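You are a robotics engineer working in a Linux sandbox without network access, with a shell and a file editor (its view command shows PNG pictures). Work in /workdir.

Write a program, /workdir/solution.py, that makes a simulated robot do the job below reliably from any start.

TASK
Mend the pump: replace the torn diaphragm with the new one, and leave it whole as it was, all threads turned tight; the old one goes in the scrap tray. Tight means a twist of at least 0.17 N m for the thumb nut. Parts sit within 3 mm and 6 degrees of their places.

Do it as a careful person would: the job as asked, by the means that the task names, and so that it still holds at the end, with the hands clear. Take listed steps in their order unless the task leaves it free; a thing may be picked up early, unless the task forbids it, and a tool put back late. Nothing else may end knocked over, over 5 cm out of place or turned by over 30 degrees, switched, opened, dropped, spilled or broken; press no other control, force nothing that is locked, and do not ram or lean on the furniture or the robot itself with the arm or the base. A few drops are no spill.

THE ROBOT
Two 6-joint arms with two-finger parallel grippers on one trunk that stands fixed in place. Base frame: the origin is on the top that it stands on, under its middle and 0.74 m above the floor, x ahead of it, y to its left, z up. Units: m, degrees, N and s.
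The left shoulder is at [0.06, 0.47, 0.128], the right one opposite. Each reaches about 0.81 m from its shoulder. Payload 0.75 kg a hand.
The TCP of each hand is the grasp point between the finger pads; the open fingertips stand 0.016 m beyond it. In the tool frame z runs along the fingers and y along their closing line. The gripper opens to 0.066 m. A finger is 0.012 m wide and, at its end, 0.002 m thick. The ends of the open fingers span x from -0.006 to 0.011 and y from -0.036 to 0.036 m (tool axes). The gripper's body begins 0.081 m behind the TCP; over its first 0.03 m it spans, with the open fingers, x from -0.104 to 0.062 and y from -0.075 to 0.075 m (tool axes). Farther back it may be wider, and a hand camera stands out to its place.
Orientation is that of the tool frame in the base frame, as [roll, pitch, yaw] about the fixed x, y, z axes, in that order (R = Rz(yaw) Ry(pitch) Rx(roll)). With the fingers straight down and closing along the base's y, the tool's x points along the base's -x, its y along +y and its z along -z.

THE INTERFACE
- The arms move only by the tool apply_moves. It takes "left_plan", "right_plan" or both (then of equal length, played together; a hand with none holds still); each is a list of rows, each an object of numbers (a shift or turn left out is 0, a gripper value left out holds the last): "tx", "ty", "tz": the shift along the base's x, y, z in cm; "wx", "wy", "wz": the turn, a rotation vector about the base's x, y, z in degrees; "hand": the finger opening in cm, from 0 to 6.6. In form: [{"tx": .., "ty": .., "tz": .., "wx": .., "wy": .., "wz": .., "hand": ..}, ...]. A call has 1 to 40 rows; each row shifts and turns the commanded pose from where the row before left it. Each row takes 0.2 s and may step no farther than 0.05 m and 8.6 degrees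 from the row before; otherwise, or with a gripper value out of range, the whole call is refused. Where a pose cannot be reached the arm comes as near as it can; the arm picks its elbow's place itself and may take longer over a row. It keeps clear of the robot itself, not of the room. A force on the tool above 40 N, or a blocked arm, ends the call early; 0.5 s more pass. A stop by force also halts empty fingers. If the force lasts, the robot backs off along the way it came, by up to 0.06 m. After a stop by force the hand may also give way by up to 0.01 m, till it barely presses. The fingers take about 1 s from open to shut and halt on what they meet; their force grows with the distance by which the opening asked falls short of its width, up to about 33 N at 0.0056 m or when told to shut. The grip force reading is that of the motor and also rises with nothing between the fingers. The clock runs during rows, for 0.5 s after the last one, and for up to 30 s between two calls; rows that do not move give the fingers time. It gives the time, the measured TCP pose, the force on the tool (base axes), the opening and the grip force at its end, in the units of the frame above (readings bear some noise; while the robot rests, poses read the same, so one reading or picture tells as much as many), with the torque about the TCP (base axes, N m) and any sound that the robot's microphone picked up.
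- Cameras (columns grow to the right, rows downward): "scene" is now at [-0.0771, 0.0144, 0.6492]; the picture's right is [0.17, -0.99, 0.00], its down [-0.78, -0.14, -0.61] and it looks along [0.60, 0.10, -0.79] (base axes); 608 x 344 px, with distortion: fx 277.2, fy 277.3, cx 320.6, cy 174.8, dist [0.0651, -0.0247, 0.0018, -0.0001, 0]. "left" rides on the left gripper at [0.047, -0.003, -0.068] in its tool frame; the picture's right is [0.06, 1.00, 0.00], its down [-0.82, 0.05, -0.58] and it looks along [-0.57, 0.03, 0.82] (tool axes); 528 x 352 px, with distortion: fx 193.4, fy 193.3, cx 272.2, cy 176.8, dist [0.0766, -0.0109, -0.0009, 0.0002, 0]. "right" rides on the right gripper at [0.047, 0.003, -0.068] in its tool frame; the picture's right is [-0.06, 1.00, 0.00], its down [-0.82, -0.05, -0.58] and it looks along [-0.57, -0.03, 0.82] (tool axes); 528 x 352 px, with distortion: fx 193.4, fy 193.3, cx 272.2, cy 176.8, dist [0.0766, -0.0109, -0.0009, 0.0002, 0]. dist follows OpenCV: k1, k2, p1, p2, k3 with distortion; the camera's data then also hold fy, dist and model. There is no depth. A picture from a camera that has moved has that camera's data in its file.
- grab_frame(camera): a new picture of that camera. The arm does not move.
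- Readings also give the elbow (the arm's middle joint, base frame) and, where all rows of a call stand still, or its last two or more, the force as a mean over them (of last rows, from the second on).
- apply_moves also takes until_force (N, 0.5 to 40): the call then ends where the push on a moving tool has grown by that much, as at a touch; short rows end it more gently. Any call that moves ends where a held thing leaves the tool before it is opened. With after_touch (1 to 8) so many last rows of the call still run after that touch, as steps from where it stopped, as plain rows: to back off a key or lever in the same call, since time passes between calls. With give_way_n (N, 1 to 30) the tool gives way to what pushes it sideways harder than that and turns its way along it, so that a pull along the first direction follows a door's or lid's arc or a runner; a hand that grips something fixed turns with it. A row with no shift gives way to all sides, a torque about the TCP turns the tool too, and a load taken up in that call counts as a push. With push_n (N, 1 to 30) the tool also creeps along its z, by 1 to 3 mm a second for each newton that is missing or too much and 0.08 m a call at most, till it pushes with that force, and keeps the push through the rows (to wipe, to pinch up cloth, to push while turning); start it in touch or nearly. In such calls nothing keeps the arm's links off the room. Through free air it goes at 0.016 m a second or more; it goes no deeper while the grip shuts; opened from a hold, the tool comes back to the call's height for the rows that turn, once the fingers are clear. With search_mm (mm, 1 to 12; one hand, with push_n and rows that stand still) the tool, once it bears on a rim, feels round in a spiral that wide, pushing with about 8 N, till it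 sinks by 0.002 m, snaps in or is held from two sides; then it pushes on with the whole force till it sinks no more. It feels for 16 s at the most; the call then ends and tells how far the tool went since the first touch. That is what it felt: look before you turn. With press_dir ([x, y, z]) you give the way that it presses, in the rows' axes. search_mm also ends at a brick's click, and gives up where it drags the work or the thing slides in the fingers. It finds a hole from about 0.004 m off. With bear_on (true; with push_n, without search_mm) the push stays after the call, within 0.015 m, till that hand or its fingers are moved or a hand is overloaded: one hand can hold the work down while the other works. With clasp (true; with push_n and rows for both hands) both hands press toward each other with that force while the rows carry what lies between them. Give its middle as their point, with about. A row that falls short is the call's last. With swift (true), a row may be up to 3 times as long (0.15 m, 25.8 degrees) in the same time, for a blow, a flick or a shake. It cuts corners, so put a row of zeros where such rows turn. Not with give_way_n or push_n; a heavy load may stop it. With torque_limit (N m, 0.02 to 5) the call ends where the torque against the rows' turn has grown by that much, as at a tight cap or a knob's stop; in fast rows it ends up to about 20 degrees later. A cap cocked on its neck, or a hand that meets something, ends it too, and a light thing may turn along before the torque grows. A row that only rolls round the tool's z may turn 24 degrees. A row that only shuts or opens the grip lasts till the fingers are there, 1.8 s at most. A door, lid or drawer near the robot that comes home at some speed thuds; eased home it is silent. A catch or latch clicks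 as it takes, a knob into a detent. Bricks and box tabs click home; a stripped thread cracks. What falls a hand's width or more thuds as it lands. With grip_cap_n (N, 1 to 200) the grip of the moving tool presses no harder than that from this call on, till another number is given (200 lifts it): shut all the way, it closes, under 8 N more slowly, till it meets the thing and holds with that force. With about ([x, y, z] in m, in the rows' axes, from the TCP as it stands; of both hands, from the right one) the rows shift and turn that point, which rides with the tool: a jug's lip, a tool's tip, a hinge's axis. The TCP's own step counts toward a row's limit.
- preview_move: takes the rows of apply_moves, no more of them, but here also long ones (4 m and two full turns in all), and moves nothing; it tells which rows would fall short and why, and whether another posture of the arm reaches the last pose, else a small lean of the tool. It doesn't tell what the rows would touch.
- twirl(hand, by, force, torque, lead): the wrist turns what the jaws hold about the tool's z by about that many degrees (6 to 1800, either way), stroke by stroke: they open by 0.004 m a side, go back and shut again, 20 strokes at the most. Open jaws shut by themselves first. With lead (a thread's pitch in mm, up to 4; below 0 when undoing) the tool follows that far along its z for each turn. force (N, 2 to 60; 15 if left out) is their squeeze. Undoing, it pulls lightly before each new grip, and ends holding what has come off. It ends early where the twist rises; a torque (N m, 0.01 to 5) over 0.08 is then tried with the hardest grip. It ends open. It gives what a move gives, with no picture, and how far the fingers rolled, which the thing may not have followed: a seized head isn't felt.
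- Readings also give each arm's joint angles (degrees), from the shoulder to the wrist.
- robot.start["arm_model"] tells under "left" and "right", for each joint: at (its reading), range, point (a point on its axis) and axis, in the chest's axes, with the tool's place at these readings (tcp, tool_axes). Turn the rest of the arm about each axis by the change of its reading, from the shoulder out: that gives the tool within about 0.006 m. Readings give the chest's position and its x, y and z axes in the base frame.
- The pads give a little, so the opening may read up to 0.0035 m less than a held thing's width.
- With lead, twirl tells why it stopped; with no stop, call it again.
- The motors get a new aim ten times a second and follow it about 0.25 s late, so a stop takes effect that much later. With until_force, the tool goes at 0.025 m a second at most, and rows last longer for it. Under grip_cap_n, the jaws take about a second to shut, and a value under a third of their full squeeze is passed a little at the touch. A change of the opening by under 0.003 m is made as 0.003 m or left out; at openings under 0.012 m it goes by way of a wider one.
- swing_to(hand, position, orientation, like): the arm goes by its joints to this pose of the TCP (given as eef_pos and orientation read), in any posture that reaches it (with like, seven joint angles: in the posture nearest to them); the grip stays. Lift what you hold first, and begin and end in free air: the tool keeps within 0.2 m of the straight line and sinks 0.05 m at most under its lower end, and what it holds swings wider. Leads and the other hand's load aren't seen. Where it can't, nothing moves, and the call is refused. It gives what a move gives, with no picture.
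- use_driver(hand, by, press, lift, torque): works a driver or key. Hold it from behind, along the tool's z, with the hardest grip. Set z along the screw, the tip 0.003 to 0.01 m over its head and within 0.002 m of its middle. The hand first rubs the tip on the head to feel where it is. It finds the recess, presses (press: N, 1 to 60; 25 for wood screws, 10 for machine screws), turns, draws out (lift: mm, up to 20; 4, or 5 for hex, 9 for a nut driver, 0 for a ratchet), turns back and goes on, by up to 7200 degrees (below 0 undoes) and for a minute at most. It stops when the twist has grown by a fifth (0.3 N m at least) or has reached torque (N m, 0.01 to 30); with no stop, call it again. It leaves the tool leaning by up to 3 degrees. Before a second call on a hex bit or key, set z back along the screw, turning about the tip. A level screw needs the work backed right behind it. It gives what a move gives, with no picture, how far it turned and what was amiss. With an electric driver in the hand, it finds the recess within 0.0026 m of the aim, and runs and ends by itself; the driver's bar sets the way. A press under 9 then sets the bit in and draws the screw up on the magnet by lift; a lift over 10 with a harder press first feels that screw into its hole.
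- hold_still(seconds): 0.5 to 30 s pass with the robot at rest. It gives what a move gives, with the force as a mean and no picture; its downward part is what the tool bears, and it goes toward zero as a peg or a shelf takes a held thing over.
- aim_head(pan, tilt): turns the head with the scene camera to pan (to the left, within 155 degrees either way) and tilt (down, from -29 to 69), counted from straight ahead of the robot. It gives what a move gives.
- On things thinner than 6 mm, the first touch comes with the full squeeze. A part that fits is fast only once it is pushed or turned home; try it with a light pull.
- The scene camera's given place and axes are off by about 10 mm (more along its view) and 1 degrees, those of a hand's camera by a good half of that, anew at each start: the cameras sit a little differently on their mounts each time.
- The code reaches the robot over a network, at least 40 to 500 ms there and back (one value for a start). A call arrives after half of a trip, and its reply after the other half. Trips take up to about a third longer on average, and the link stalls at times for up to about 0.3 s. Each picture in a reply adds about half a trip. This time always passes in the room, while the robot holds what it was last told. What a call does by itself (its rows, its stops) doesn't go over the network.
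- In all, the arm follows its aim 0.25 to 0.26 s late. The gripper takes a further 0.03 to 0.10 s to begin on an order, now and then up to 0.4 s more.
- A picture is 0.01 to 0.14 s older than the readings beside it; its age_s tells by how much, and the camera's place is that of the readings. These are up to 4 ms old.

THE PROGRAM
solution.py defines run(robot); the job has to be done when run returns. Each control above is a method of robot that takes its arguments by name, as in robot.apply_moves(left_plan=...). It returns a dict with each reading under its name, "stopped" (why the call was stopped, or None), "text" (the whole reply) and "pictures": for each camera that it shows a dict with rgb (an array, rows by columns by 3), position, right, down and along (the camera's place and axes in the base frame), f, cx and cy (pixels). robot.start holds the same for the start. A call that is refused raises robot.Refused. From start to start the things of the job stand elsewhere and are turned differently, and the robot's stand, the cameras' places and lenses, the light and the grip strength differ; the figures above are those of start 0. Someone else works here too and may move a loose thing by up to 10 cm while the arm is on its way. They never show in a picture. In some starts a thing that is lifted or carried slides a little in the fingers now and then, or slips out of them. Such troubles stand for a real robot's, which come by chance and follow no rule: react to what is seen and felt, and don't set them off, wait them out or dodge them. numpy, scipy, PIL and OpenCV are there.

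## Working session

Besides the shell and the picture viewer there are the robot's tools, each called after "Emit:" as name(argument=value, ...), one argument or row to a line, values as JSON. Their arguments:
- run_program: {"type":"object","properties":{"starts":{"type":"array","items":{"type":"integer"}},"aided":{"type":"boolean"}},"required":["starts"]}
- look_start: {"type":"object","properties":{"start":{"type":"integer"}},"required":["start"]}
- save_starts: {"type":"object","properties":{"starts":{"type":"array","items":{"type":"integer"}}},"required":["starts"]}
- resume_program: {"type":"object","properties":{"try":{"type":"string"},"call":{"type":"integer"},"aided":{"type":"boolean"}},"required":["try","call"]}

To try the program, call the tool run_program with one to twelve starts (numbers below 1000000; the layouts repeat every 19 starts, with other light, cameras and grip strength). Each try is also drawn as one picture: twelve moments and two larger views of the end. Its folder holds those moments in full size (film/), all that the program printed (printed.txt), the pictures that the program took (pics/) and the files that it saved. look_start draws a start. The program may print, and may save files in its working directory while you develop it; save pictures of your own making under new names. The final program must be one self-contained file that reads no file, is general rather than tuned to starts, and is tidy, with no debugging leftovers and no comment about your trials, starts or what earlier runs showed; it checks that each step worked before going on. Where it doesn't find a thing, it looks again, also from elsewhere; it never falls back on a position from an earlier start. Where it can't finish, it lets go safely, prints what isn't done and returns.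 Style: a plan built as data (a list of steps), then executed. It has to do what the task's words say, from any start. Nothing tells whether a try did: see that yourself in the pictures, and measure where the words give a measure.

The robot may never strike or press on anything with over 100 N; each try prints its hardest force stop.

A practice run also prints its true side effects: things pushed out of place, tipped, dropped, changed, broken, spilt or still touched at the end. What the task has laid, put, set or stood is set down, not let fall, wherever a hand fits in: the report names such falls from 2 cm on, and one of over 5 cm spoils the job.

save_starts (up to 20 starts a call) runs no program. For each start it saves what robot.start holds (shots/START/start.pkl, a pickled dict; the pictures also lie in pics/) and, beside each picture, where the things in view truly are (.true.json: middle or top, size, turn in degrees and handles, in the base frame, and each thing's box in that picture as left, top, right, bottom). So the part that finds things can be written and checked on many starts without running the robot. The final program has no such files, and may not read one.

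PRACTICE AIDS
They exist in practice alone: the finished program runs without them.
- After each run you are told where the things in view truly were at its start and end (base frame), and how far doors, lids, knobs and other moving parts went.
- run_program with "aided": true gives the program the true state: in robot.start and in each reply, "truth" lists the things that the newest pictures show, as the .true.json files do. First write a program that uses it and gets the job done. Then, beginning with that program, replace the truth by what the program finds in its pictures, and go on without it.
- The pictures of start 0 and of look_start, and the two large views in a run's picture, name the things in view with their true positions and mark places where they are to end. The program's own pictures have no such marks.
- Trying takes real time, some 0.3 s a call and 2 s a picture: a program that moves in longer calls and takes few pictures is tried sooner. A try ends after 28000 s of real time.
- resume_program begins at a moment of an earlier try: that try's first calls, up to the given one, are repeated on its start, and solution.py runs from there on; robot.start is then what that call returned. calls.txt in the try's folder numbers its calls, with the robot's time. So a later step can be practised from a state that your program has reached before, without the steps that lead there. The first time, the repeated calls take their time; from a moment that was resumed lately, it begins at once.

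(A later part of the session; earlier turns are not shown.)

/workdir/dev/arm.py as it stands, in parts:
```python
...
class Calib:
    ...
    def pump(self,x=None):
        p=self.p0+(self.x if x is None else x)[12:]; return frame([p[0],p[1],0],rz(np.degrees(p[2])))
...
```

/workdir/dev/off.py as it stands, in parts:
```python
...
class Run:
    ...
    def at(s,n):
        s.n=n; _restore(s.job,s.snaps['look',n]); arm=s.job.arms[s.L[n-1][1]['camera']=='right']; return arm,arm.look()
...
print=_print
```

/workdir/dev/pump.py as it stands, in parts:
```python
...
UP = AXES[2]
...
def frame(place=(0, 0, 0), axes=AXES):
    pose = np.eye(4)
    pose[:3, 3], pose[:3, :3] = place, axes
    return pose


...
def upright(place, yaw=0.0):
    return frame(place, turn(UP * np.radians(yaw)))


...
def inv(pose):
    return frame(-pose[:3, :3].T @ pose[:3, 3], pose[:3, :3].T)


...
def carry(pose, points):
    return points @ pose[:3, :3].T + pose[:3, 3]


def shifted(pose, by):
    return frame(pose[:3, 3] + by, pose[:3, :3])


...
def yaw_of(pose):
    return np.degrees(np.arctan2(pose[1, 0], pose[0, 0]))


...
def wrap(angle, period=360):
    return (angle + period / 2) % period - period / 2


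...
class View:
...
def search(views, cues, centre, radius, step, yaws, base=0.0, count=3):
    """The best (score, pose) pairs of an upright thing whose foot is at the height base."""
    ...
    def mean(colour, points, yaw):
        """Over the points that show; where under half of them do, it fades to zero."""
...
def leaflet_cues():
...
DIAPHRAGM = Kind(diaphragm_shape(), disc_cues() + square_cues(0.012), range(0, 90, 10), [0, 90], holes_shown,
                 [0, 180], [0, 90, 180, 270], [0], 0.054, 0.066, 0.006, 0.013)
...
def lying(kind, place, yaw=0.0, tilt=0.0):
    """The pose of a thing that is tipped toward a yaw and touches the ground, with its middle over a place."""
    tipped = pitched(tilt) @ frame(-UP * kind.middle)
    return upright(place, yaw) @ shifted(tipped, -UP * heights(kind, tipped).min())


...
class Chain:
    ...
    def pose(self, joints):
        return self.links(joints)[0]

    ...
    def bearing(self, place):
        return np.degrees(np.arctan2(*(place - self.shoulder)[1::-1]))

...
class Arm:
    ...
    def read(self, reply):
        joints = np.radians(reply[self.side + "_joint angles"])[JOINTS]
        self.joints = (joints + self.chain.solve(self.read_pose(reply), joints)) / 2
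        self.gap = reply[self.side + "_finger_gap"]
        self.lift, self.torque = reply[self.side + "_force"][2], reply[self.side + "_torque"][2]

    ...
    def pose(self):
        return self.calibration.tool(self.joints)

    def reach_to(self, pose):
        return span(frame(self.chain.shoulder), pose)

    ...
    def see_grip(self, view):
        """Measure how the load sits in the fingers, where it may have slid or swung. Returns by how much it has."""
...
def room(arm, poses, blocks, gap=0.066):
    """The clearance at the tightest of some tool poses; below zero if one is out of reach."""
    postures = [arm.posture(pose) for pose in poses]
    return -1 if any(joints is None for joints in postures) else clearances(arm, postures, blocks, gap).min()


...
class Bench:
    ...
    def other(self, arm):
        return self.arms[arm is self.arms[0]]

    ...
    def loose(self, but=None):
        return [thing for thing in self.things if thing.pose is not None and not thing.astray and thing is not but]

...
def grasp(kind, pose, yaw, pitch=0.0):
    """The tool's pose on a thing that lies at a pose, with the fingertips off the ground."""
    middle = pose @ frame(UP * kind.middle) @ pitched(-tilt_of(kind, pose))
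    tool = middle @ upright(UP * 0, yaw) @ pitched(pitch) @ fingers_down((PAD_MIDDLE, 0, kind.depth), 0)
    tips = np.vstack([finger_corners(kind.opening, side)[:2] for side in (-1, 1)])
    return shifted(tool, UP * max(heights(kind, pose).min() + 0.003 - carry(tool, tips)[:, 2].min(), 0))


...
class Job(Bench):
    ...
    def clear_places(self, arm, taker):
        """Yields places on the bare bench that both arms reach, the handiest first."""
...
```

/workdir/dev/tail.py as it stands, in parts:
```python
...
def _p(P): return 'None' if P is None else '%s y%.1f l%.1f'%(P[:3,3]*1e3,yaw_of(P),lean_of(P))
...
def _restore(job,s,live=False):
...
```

View /workdir/runs/039_start118/film.png

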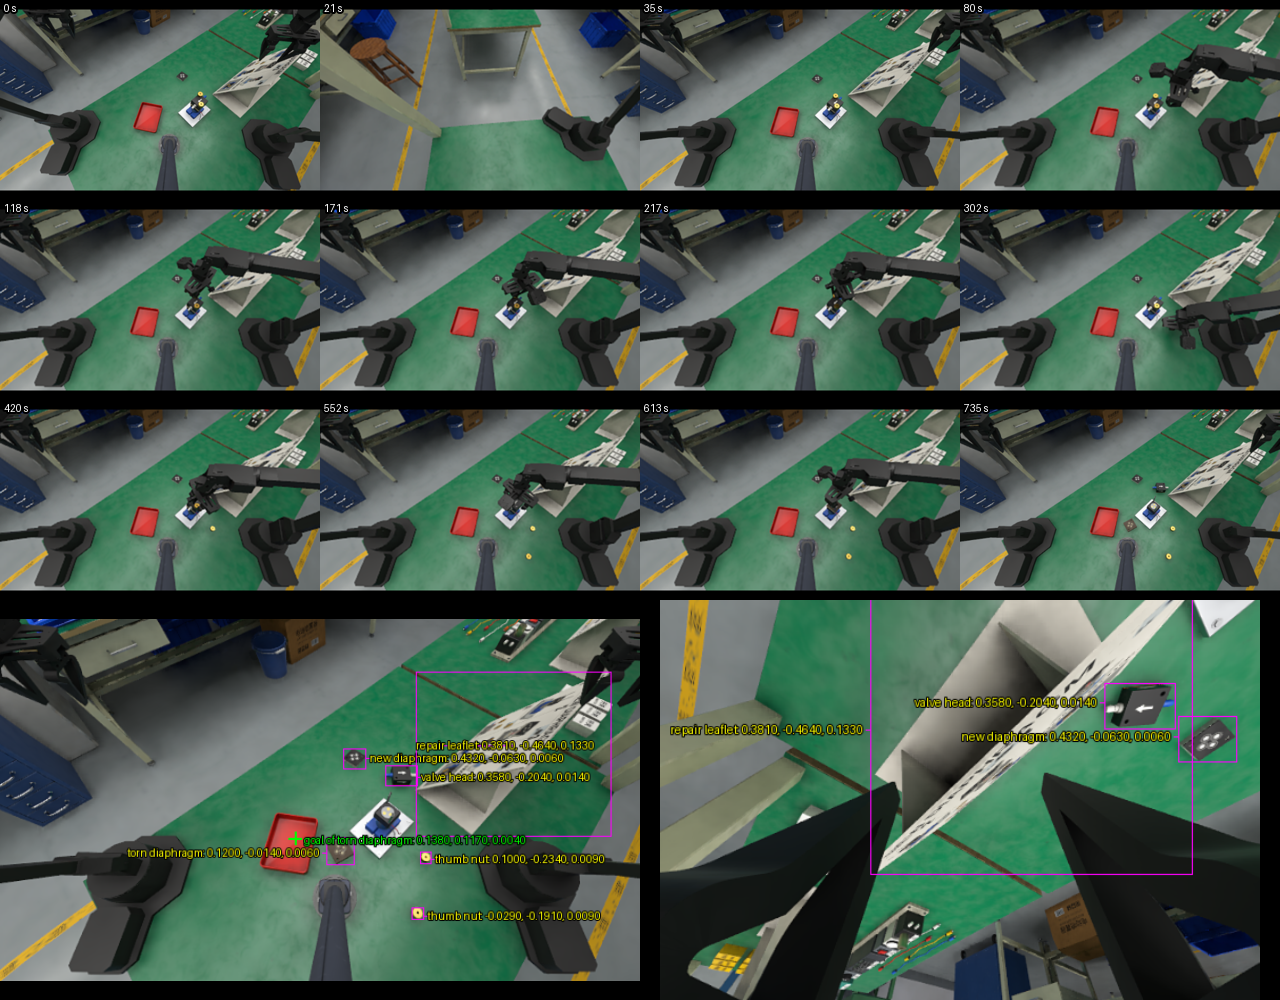

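```bash
cd /workdir/dev; cat > t27.py <<'E'
from off import *
from off import _restore
import glob,sys,re
for d in sorted(glob.glob('/workdir/runs/'+sys.argv[1])):
    r=Run(os.path.basename(d)); out=[]
    for i,(n,k,rep) in enumerate(r.L):
        if n=='apply_moves' and 'torque_limit' in k and isinstance(rep,dict):
            _restore(r.job,r.snaps['look',max(x for x in r.looks if x<=i)]); arm=r.job.fitter; z=[]
            for j in (i,i+1):
                while r.L[j][0]!='apply_moves': j+=1
                arm.read(r.L[j][2]); z.append((arm.pose[2,3]-r.job.pump[2,3])*1e3-160)
            out.append('%.0f%s'%(min(z),'*' if rep['stopped'] else ''))
    print(os.path.basename(d),'%.2f'%r.job.fitter.reach_to(r.job.pump) if out else '',' '.join(out))
E
python t27.py '03[129]*'
```

```text
031_start0 0.39 -2 -4 -2 -2 -2 -3 -1 -4* -1 -2 -3 0 -1 -2 -3 -1*
031_start11 0.41 -4 -4 -4 -3 -2 -1 -3 -5* -2 -1 -2 -2 -3 0 -2 -2*
031_start14 0.43 -3 -3 -2 -2 -2 -2 -4 -1* -3 -2 -1 -1 -4 -2 -5 -1*
031_start16 0.39 -1 -2 -4 -0 -1 -1 0 -3* -3 -4 -2 -2 -3 -1 -4 -1*
031_start17 0.50 1 -3 -3 -3 2 -2 -1 -3* -1 -1 0 1 -1 0 0 3*
031_start18 0.42 -2 -1 -1 -2 -2 -2 1 -0* -2 -3 -2 -2 -2 -3 -1 -2*
031_start2 0.39 -3 -1 -2 -4 -2 -2 -4 -2* -3 -2 -3 -1 -4 -1 -3 -1*
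031_start23 0.37 -3 -5 -5 -5 -4 -5 -6 -5* -3 -3 -4 -2 -2 -2 -2 -3*
031_start3 0.43 -2 -4 -2 -4 -1 -3 -3 -2* -5* -1 -2 -2 -2 -1 0 -1 -2 -1 -1 -1 -3*
031_start5 0.43 -0 -1 -2 -2 -3 -4 -3 -1* -2 -3 -3 -2 -1 -3 -3 -1*
031_start7 0.40 -3 -4 -4 -3 -1 -4 -3 -3* -3 -2 -2 -2 -2 -2 -3 -4 -2 -2 -1 -4*
031_start8 0.43 -1 -2 -1 0 -3 0 -0 -2* -4* -3 -3 -5 -3 -4 -2 -4* -5* -1*
032_start100 0.43 -2 -1 -2 -1 -1 -2 -2 -1* -4 -1 -2 -2 -4 -1 -4 -4*
032_start101 0.39 1 2 -3 -5 -1 -1 -0 -3* -5 -2 -3 -5* -2 -1 -3 -0 -3*
032_start102 0.40 -2 -1 -1 -2 -3 -3 -0 -2* -1 -2 0 -2 -3 -2 -3 -2 -1 -3 -4 -3 1*
032_start103 0.43 -1 -4 -2 -2 -4 -3 -3 -1* -3 -4 -5 -1 -4 -3 -4 -4*
032_start104 0.38 -4 -1 -2 -4 -4 -2 -4 -4* -4 -1 -4 -3 -4 -3 -3 -3*
032_start105 0.39 -2 -3 -2 -4 -0 -2 -4 -4* -2 -4 -2 -4 -2 -0 -1 -2*
032_start106 0.41 -2 -3 -1 -4 -5* -0 -2 -3 -1* -2 -4 -3 -2 -4 -1 -3 -1*
032_start107 0.42 -1 -1 -2 -2 -3 -0 -2 -3* -1 -1 -1 -3 -4 -4 -1 -3*
032_start108 0.42 -0 -2 -0 1 -1 -1 0 -2* -1 -3 -0 -2 -2 -1 -1 -1*
032_start109 0.43 -3 -4 -2 -2 -2 -2 1 -3* -5 -2 -1 -0 -0 -2 -3 -3*
032_start110 0.42 -1 -0 -4 -4 -2 -0 -0 -2* -4 -2 -4 -2 -4* -1 -1 -3 -2*
032_start111 0.39 -2 -4 -1 -5* -1 -1 -4 -0 -2* 0 -4 0 -3 -2 -2 -2 -3*
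039_start112 0.50 -3 -1 -1 -1 -5 2 -1 -0* 1 -2 -2 -4 -1 0 -0 1*
039_start113 0.42 -5 -4 -4 -3 -4 -5 -3 -4* 0 -1 -1 1 -0 -0 -2 -3*
039_start114 0.39 -2 -2 -3 -1 -0 -1 -1 -2* -2 -2 -3 -1 -3 -2 -1 -1*
039_start115 0.39 -3 -0 -3 -2 -2 -3 -4 -1* -1 -2 -5* -3 -3 -3 -0 -2 -2*
039_start116 0.39 1 -1 -3 -1 -1 -2 -2 -1* -1 -3 -4 -3 -4 -3 -1 -5*
039_start117 0.43 -4 -4 -3 -3 -1 -5* -2 -2 -4 -0 -2 -4 -2 -4* -2 -0*
039_start118  
039_start119 0.43 -3 -4 -3 -3 -2 -5 -3 -4* -2 -3 -4 -2 -4 -2 -2 -2*
039_start120 0.39 -3 -4 0 -1 -1 -2 -3 -5* -0 -0 -1 0 -2 -1 -2 -2*
039_start121 0.40 -3 -3 -4 -4 -2 -2 -2 -2* -2 -1 -1 -1 -2 -1 -2 -2 -2 -1 -4 -1*
039_start122 0.43 -3 -3 0 -1 -2 -2 -3 -1* -1 -2 -3 -2 -2 -0 -1 -2*
039_start123 0.38 -3 -4 -5 -3 -1 -2 -1 -3* 1 -0 -1 -3 -2 -2 -1 -1*
```

```bash
cd /workdir/dev; cat > t28.py <<'E'
from off import *
from off import _p
for run,n in (('039_start118',306),('031_start23',None)):
    r=Run(run)
    if n is None:
        import re; n=int(re.search(r'(\d+) > lay_down right left',open(f'/workdir/runs/{run}/trace.txt').read()).group(1))
    arm,view=r.at(n); job=r.job; arm.see_grip(view); taker=job.other(arm)
    print(run,'leaflet',_p(job.leaflet),'tray',_p(job.tray),[(t.name,_p(t.pose)) for t in job.loose()])
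    P=np.array(list(job.clear_places(arm,taker))); print(len(P),(P[:40,:2]*1e3).round().astype(int).tolist())
    img=cv2.resize(np.clip(job.free[:,2].reshape(121,121)*2500,0,255).astype(np.uint8).T[::-1,::-1],None,fx=4,fy=4,interpolation=cv2.INTER_NEAREST)
    cv2.imwrite('/workdir/pics/f_%s.png'%run,img)
    blocks=job.blocks()
    for place in P[:12]:
        a=max(room(arm,[shifted(lying(DIAPHRAGM,place,y)@inv(arm.grip),UP*h) for h in (0,.02,.045)],blocks) for y in range(0,360,30))
        b=max(room(taker,[shifted(grasp(DIAPHRAGM,lying(DIAPHRAGM,place,y),0),UP*h) for h in (0,.02,.045)],blocks) for y in range(0,360,30))
        print('   ',place*1e3,'%.3f %.3f'%(a,b))
a,b=[cv2.imread('/workdir/pics/f_%s.png'%k) for k in ('039_start118','031_start23')]; cv2.imwrite('/workdir/pics/v.png',np.hstack([a,b]))
E
python t28.py
```

```text
039_start118 leaflet [ 360. -450.    0.] y132.0 l0.0 tray [120. 110.   0.] y174.0 l0.0 [('first nut', '[ 100.6 -230.9   -0.3] y0.0 l0.0'), ('second nut', '[ -29.6 -189.    -0.2] y-60.0 l0.0'), ('head', '[ 358.2 -199.    -0.4] y-90.2 l0.0'), ('new diaphragm', '[431.3 -58.4   0. ] y52.1 l0.0')]
103 [[120, 0], [260, 0], [140, 0], [240, 0], [280, 0], [100, 0], [110, -20], [160, 10], [220, 10], [300, 0], [190, 10], [270, 20], [280, -20], [250, 20], [260, -20], [130, -20], [290, 20], [220, -10], [300, -20], [90, -20], [240, -20], [100, 20], [100, -40], [140, 20], [120, 20], [320, 0], [310, 20], [190, 30], [210, 30], [230, 30], [290, -40], [290, 40], [170, 30], [80, -40], [270, 40], [270, -40], [80, -60], [310, 40], [330, 20], [320, -20]]
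    [120.   0.   0.] 0.006 0.007
    [260.   0.   0.] -0.015 0.044
    [140.   0.   0.] 0.010 0.012
    [240.   0.   0.] -0.009 0.030
    [280.   0.   0.] -0.020 0.059
    [100.   0.   0.] 0.003 0.004
    [110. -20.   0.] 0.011 0.011
    [160.  10.   0.] 0.006 0.026
    [220.  10.   0.] -0.004 0.025
    [300.   0.   0.] -0.025 0.073
    [190.  10.   0.] 0.004 0.023
    [270.  20.   0.] -0.016 0.062
031_start23 leaflet [ 380. -480.    0.] y136.0 l0.0 tray [135. 125.   0.] y174.0 l0.0 [('first nut', '[ 100.  -229.    -0.4] y30.0 l0.0'), ('second nut', '[ -30.6 -189.8   -0.2] y120.0 l0.0'), ('head', '[129.5  -9.4   0. ] y30.1 l0.0'), ('new diaphragm', '[431.4 -57.5  -0.2] y52.5 l0.0')]
50 [[280, 0], [260, 0], [300, 0], [240, 0], [290, -20], [300, 20], [220, 0], [320, 0], [280, 20], [270, -20], [320, 20], [310, -20], [260, 20], [250, -20], [220, 20], [240, 20], [310, 40], [280, -40], [300, -40], [290, 40], [340, 0], [340, 20], [260, -40], [330, -20], [270, 40], [320, -40], [60, -100], [60, -80], [80, -90], [40, -100], [40, -80], [360, 0], [360, 20], [280, 60], [20, -90], [0, -90], [-70, -50], [-70, -30], [-70, -70], [-20, -80]]
    [280.   0.   0.] 0.013 0.058
    [260.   0.   0.] 0.016 0.042
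    [300.   0.   0.] 0.010 0.072
    [240.   0.   0.] 0.019 0.030
    [290. -20.   0.] 0.009 0.062
    [300.  20.   0.] 0.013 0.079
    [220.   0.   0.] 0.017 0.018
    [320.   0.   0.] 0.007 0.079
    [280.  20.   0.] 0.016 0.068
    [270. -20.   0.] 0.013 0.048
    [320.  20.   0.] 0.010 0.080
    [310. -20.   0.] 0.005 0.066
```

View /workdir/pics/v.png

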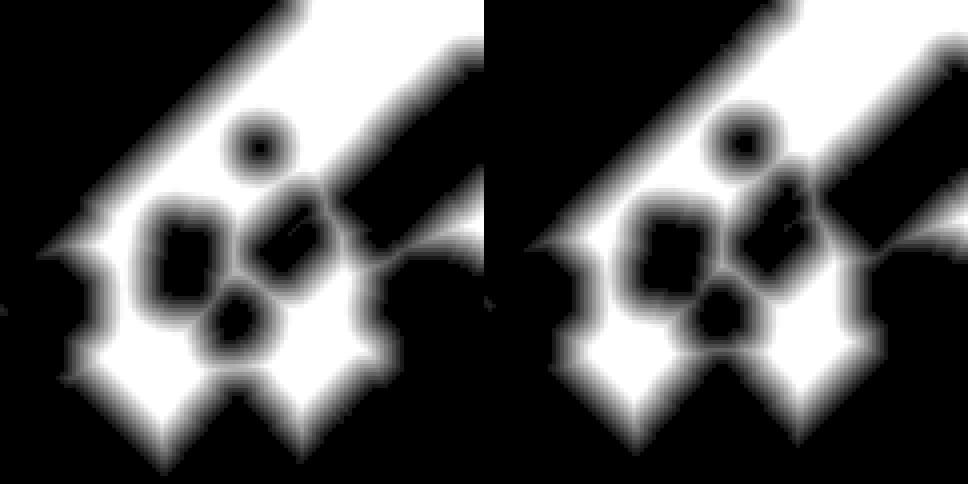

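```bash
cd /workdir/dev; cat > t29.py <<'E'
from off import *
from off import _restore,_OUT
import glob,sys,re
for d in sorted(glob.glob('/workdir/runs/03[129]*')):
    r=Run(os.path.basename(d)); steps=sorted(n for k,n in r.snaps if k=='step')
    T={}
    for n,k,rep in [(0,0,r.start)]+r.L[:steps[2]]:
        for t in rep.get('truth') or []: T[t['name']]=upright((*t['centre'][:2],0),t['yaw'])
    a,b=r.snaps['step',steps[2]],r.snaps['step',steps[3]]
    if 'repair leaflet' not in T or a['leaflet'] is None: print(os.path.basename(d),'none',a['leaflet'] is None); continue
    _restore(r.job,b); arm=r.job.fitter
    Lt=T['repair leaflet']; Pt=T['valve head']; sh=arm.chain.shoulder
    ang=arm.chain.bearing(b['pump'][:3,3])-arm.chain.bearing(Pt[:3,3]); G=upright(sh*(1,1,0),ang)@frame(-sh*(1,1,0)); Lt=G@Lt
    C=np.array([(x,y,0) for x in (-.21,.21) for y in (-.0965,.04)]); near=np.linalg.norm(carry(Lt,C)-b['pump'][:3,3],axis=1).argsort()[:2]
    e0=(carry(a['leaflet'],C)-carry(Lt,C))[near].mean(0); sft=(b['pump']-a['pump'])[:3,3]
    views=[r.at(n)[1] for n in r.looks if steps[2]<n<=steps[3]]
    est=shifted(a['leaflet'],sft*(1,1,0)); y=yaw_of(est)
    s,P=search(views,leaflet_cues(),est[:2,3],0.04,0.004,np.arange(y-6,y+7,1.5),count=1)[0]
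    e2=(carry(P,C)-carry(Lt,C))[near].mean(0)
    print(os.path.basename(d),'dist %.2f'%np.linalg.norm(carry(Lt,C)[near[0]]-b['pump'][:3,3]),'raw',(e0[:2]*1e3).round(),'shifted',((e0+sft)[:2]*1e3).round(),'yaw %.0f'%wrap(yaw_of(a['leaflet'])-yaw_of(Lt)),'hand %.2f'%s,(e2[:2]*1e3).round(),
          'tray raw',((a['tray']-G@T['mend scrap'])[:2,3]*1e3).round(),(((a['tray']-G@T['mend scrap'])[:3,3]+sft)[:2]*1e3).round())
E
python t29.py
```

```text
Traceback (most recent call last):
  File "/workdir/dev/t29.py", line 8, in <module>
    for t in rep.get('truth') or []: T[t['name']]=upright((*t['centre'][:2],0),t['yaw'])
                                                            ~^^^^^^^^^^
KeyError: 'centre'
```

```bash
cd /workdir/dev; sed -i "s/upright((\*t\['centre'\]\[:2\],0),t\['yaw'\])/upright((*(t.get('centre') or t['top'])[:2],0),t['yaw'])/" t29.py; python t29.py
```

```text
031_start0 none False
031_start11 none False
031_start14 dist 0.08 raw [ -7. -15.] shifted [-25. -12.] yaw 0 hand 0.69 [17. -5.] tray raw [ 13. -13.] [ -5. -10.]
031_start16 none False
031_start17 none False
031_start18 none False
031_start2 none False
031_start23 dist 0.17 raw [  2. -12.] shifted [  1. -23.] yaw 2 hand 0.76 [ 1. -7.] tray raw [-1.  8.] [-2. -3.]
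031_start3 dist 0.12 raw [-15. -29.] shifted [-12. -19.] yaw 0 hand 0.69 [-4. -7.] tray raw [-2. -8.] [1. 2.]
031_start5 dist 0.10 raw [ 5. -8.] shifted [  3. -16.] yaw 2 hand 0.74 [ 7. -4.] tray raw [8. 9.] [6. 1.]
031_start7 none False
031_start8 dist 0.20 raw [ 13. -32.] shifted [  4. -24.] yaw 2 hand 0.79 [  0. -16.] tray raw [-11. -15.] [-20.  -8.]
032_start100 dist 0.10 raw [-14.  -7.] shifted [-8. -4.] yaw 2 hand 0.73 [12. -4.] tray raw [ 4. 14.] [10. 18.]
032_start101 none False
032_start102 none False
032_start103 dist 0.20 raw [  4. -11.] shifted [  3. -13.] yaw 2 hand 0.75 [ -5. -14.] tray raw [-0.  0.] [-0. -1.]
032_start104 none False
032_start105 none False
032_start106 none False
032_start107 none False
032_start108 none False
032_start109 dist 0.08 raw [20. -7.] shifted [13. -7.] yaw 4 hand 0.70 [ 5. -7.] tray raw [17. 12.] [ 9. 12.]
032_start110 none False
032_start111 none False
039_start112 none False
039_start113 none False
039_start114 none False
039_start115 none False
039_start116 none False
039_start117 dist 0.12 raw [ -5. -29.] shifted [-8. -9.] yaw 0 hand 0.70 [ 0. -9.] tray raw [-27.  -3.] [-30.  16.]
039_start118 dist 0.17 raw [-17.  15.] shifted [-10.  32.] yaw -1 hand 0.72 [-2.  8.] tray raw [-16.  -7.] [-8.  9.]
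039_start119 dist 0.10 raw [6. 3.] shifted [ 6. -2.] yaw 2 hand 0.73 [ 6. -2.] tray raw [8. 4.] [ 9. -0.]
039_start120 none False
039_start121 none False
039_start122 dist 0.20 raw [ -7. -22.] shifted [-1. -5.] yaw 2 hand 0.79 [ -1. -17.] tray raw [-16.  10.] [-10.  27.]
039_start123 none False
```

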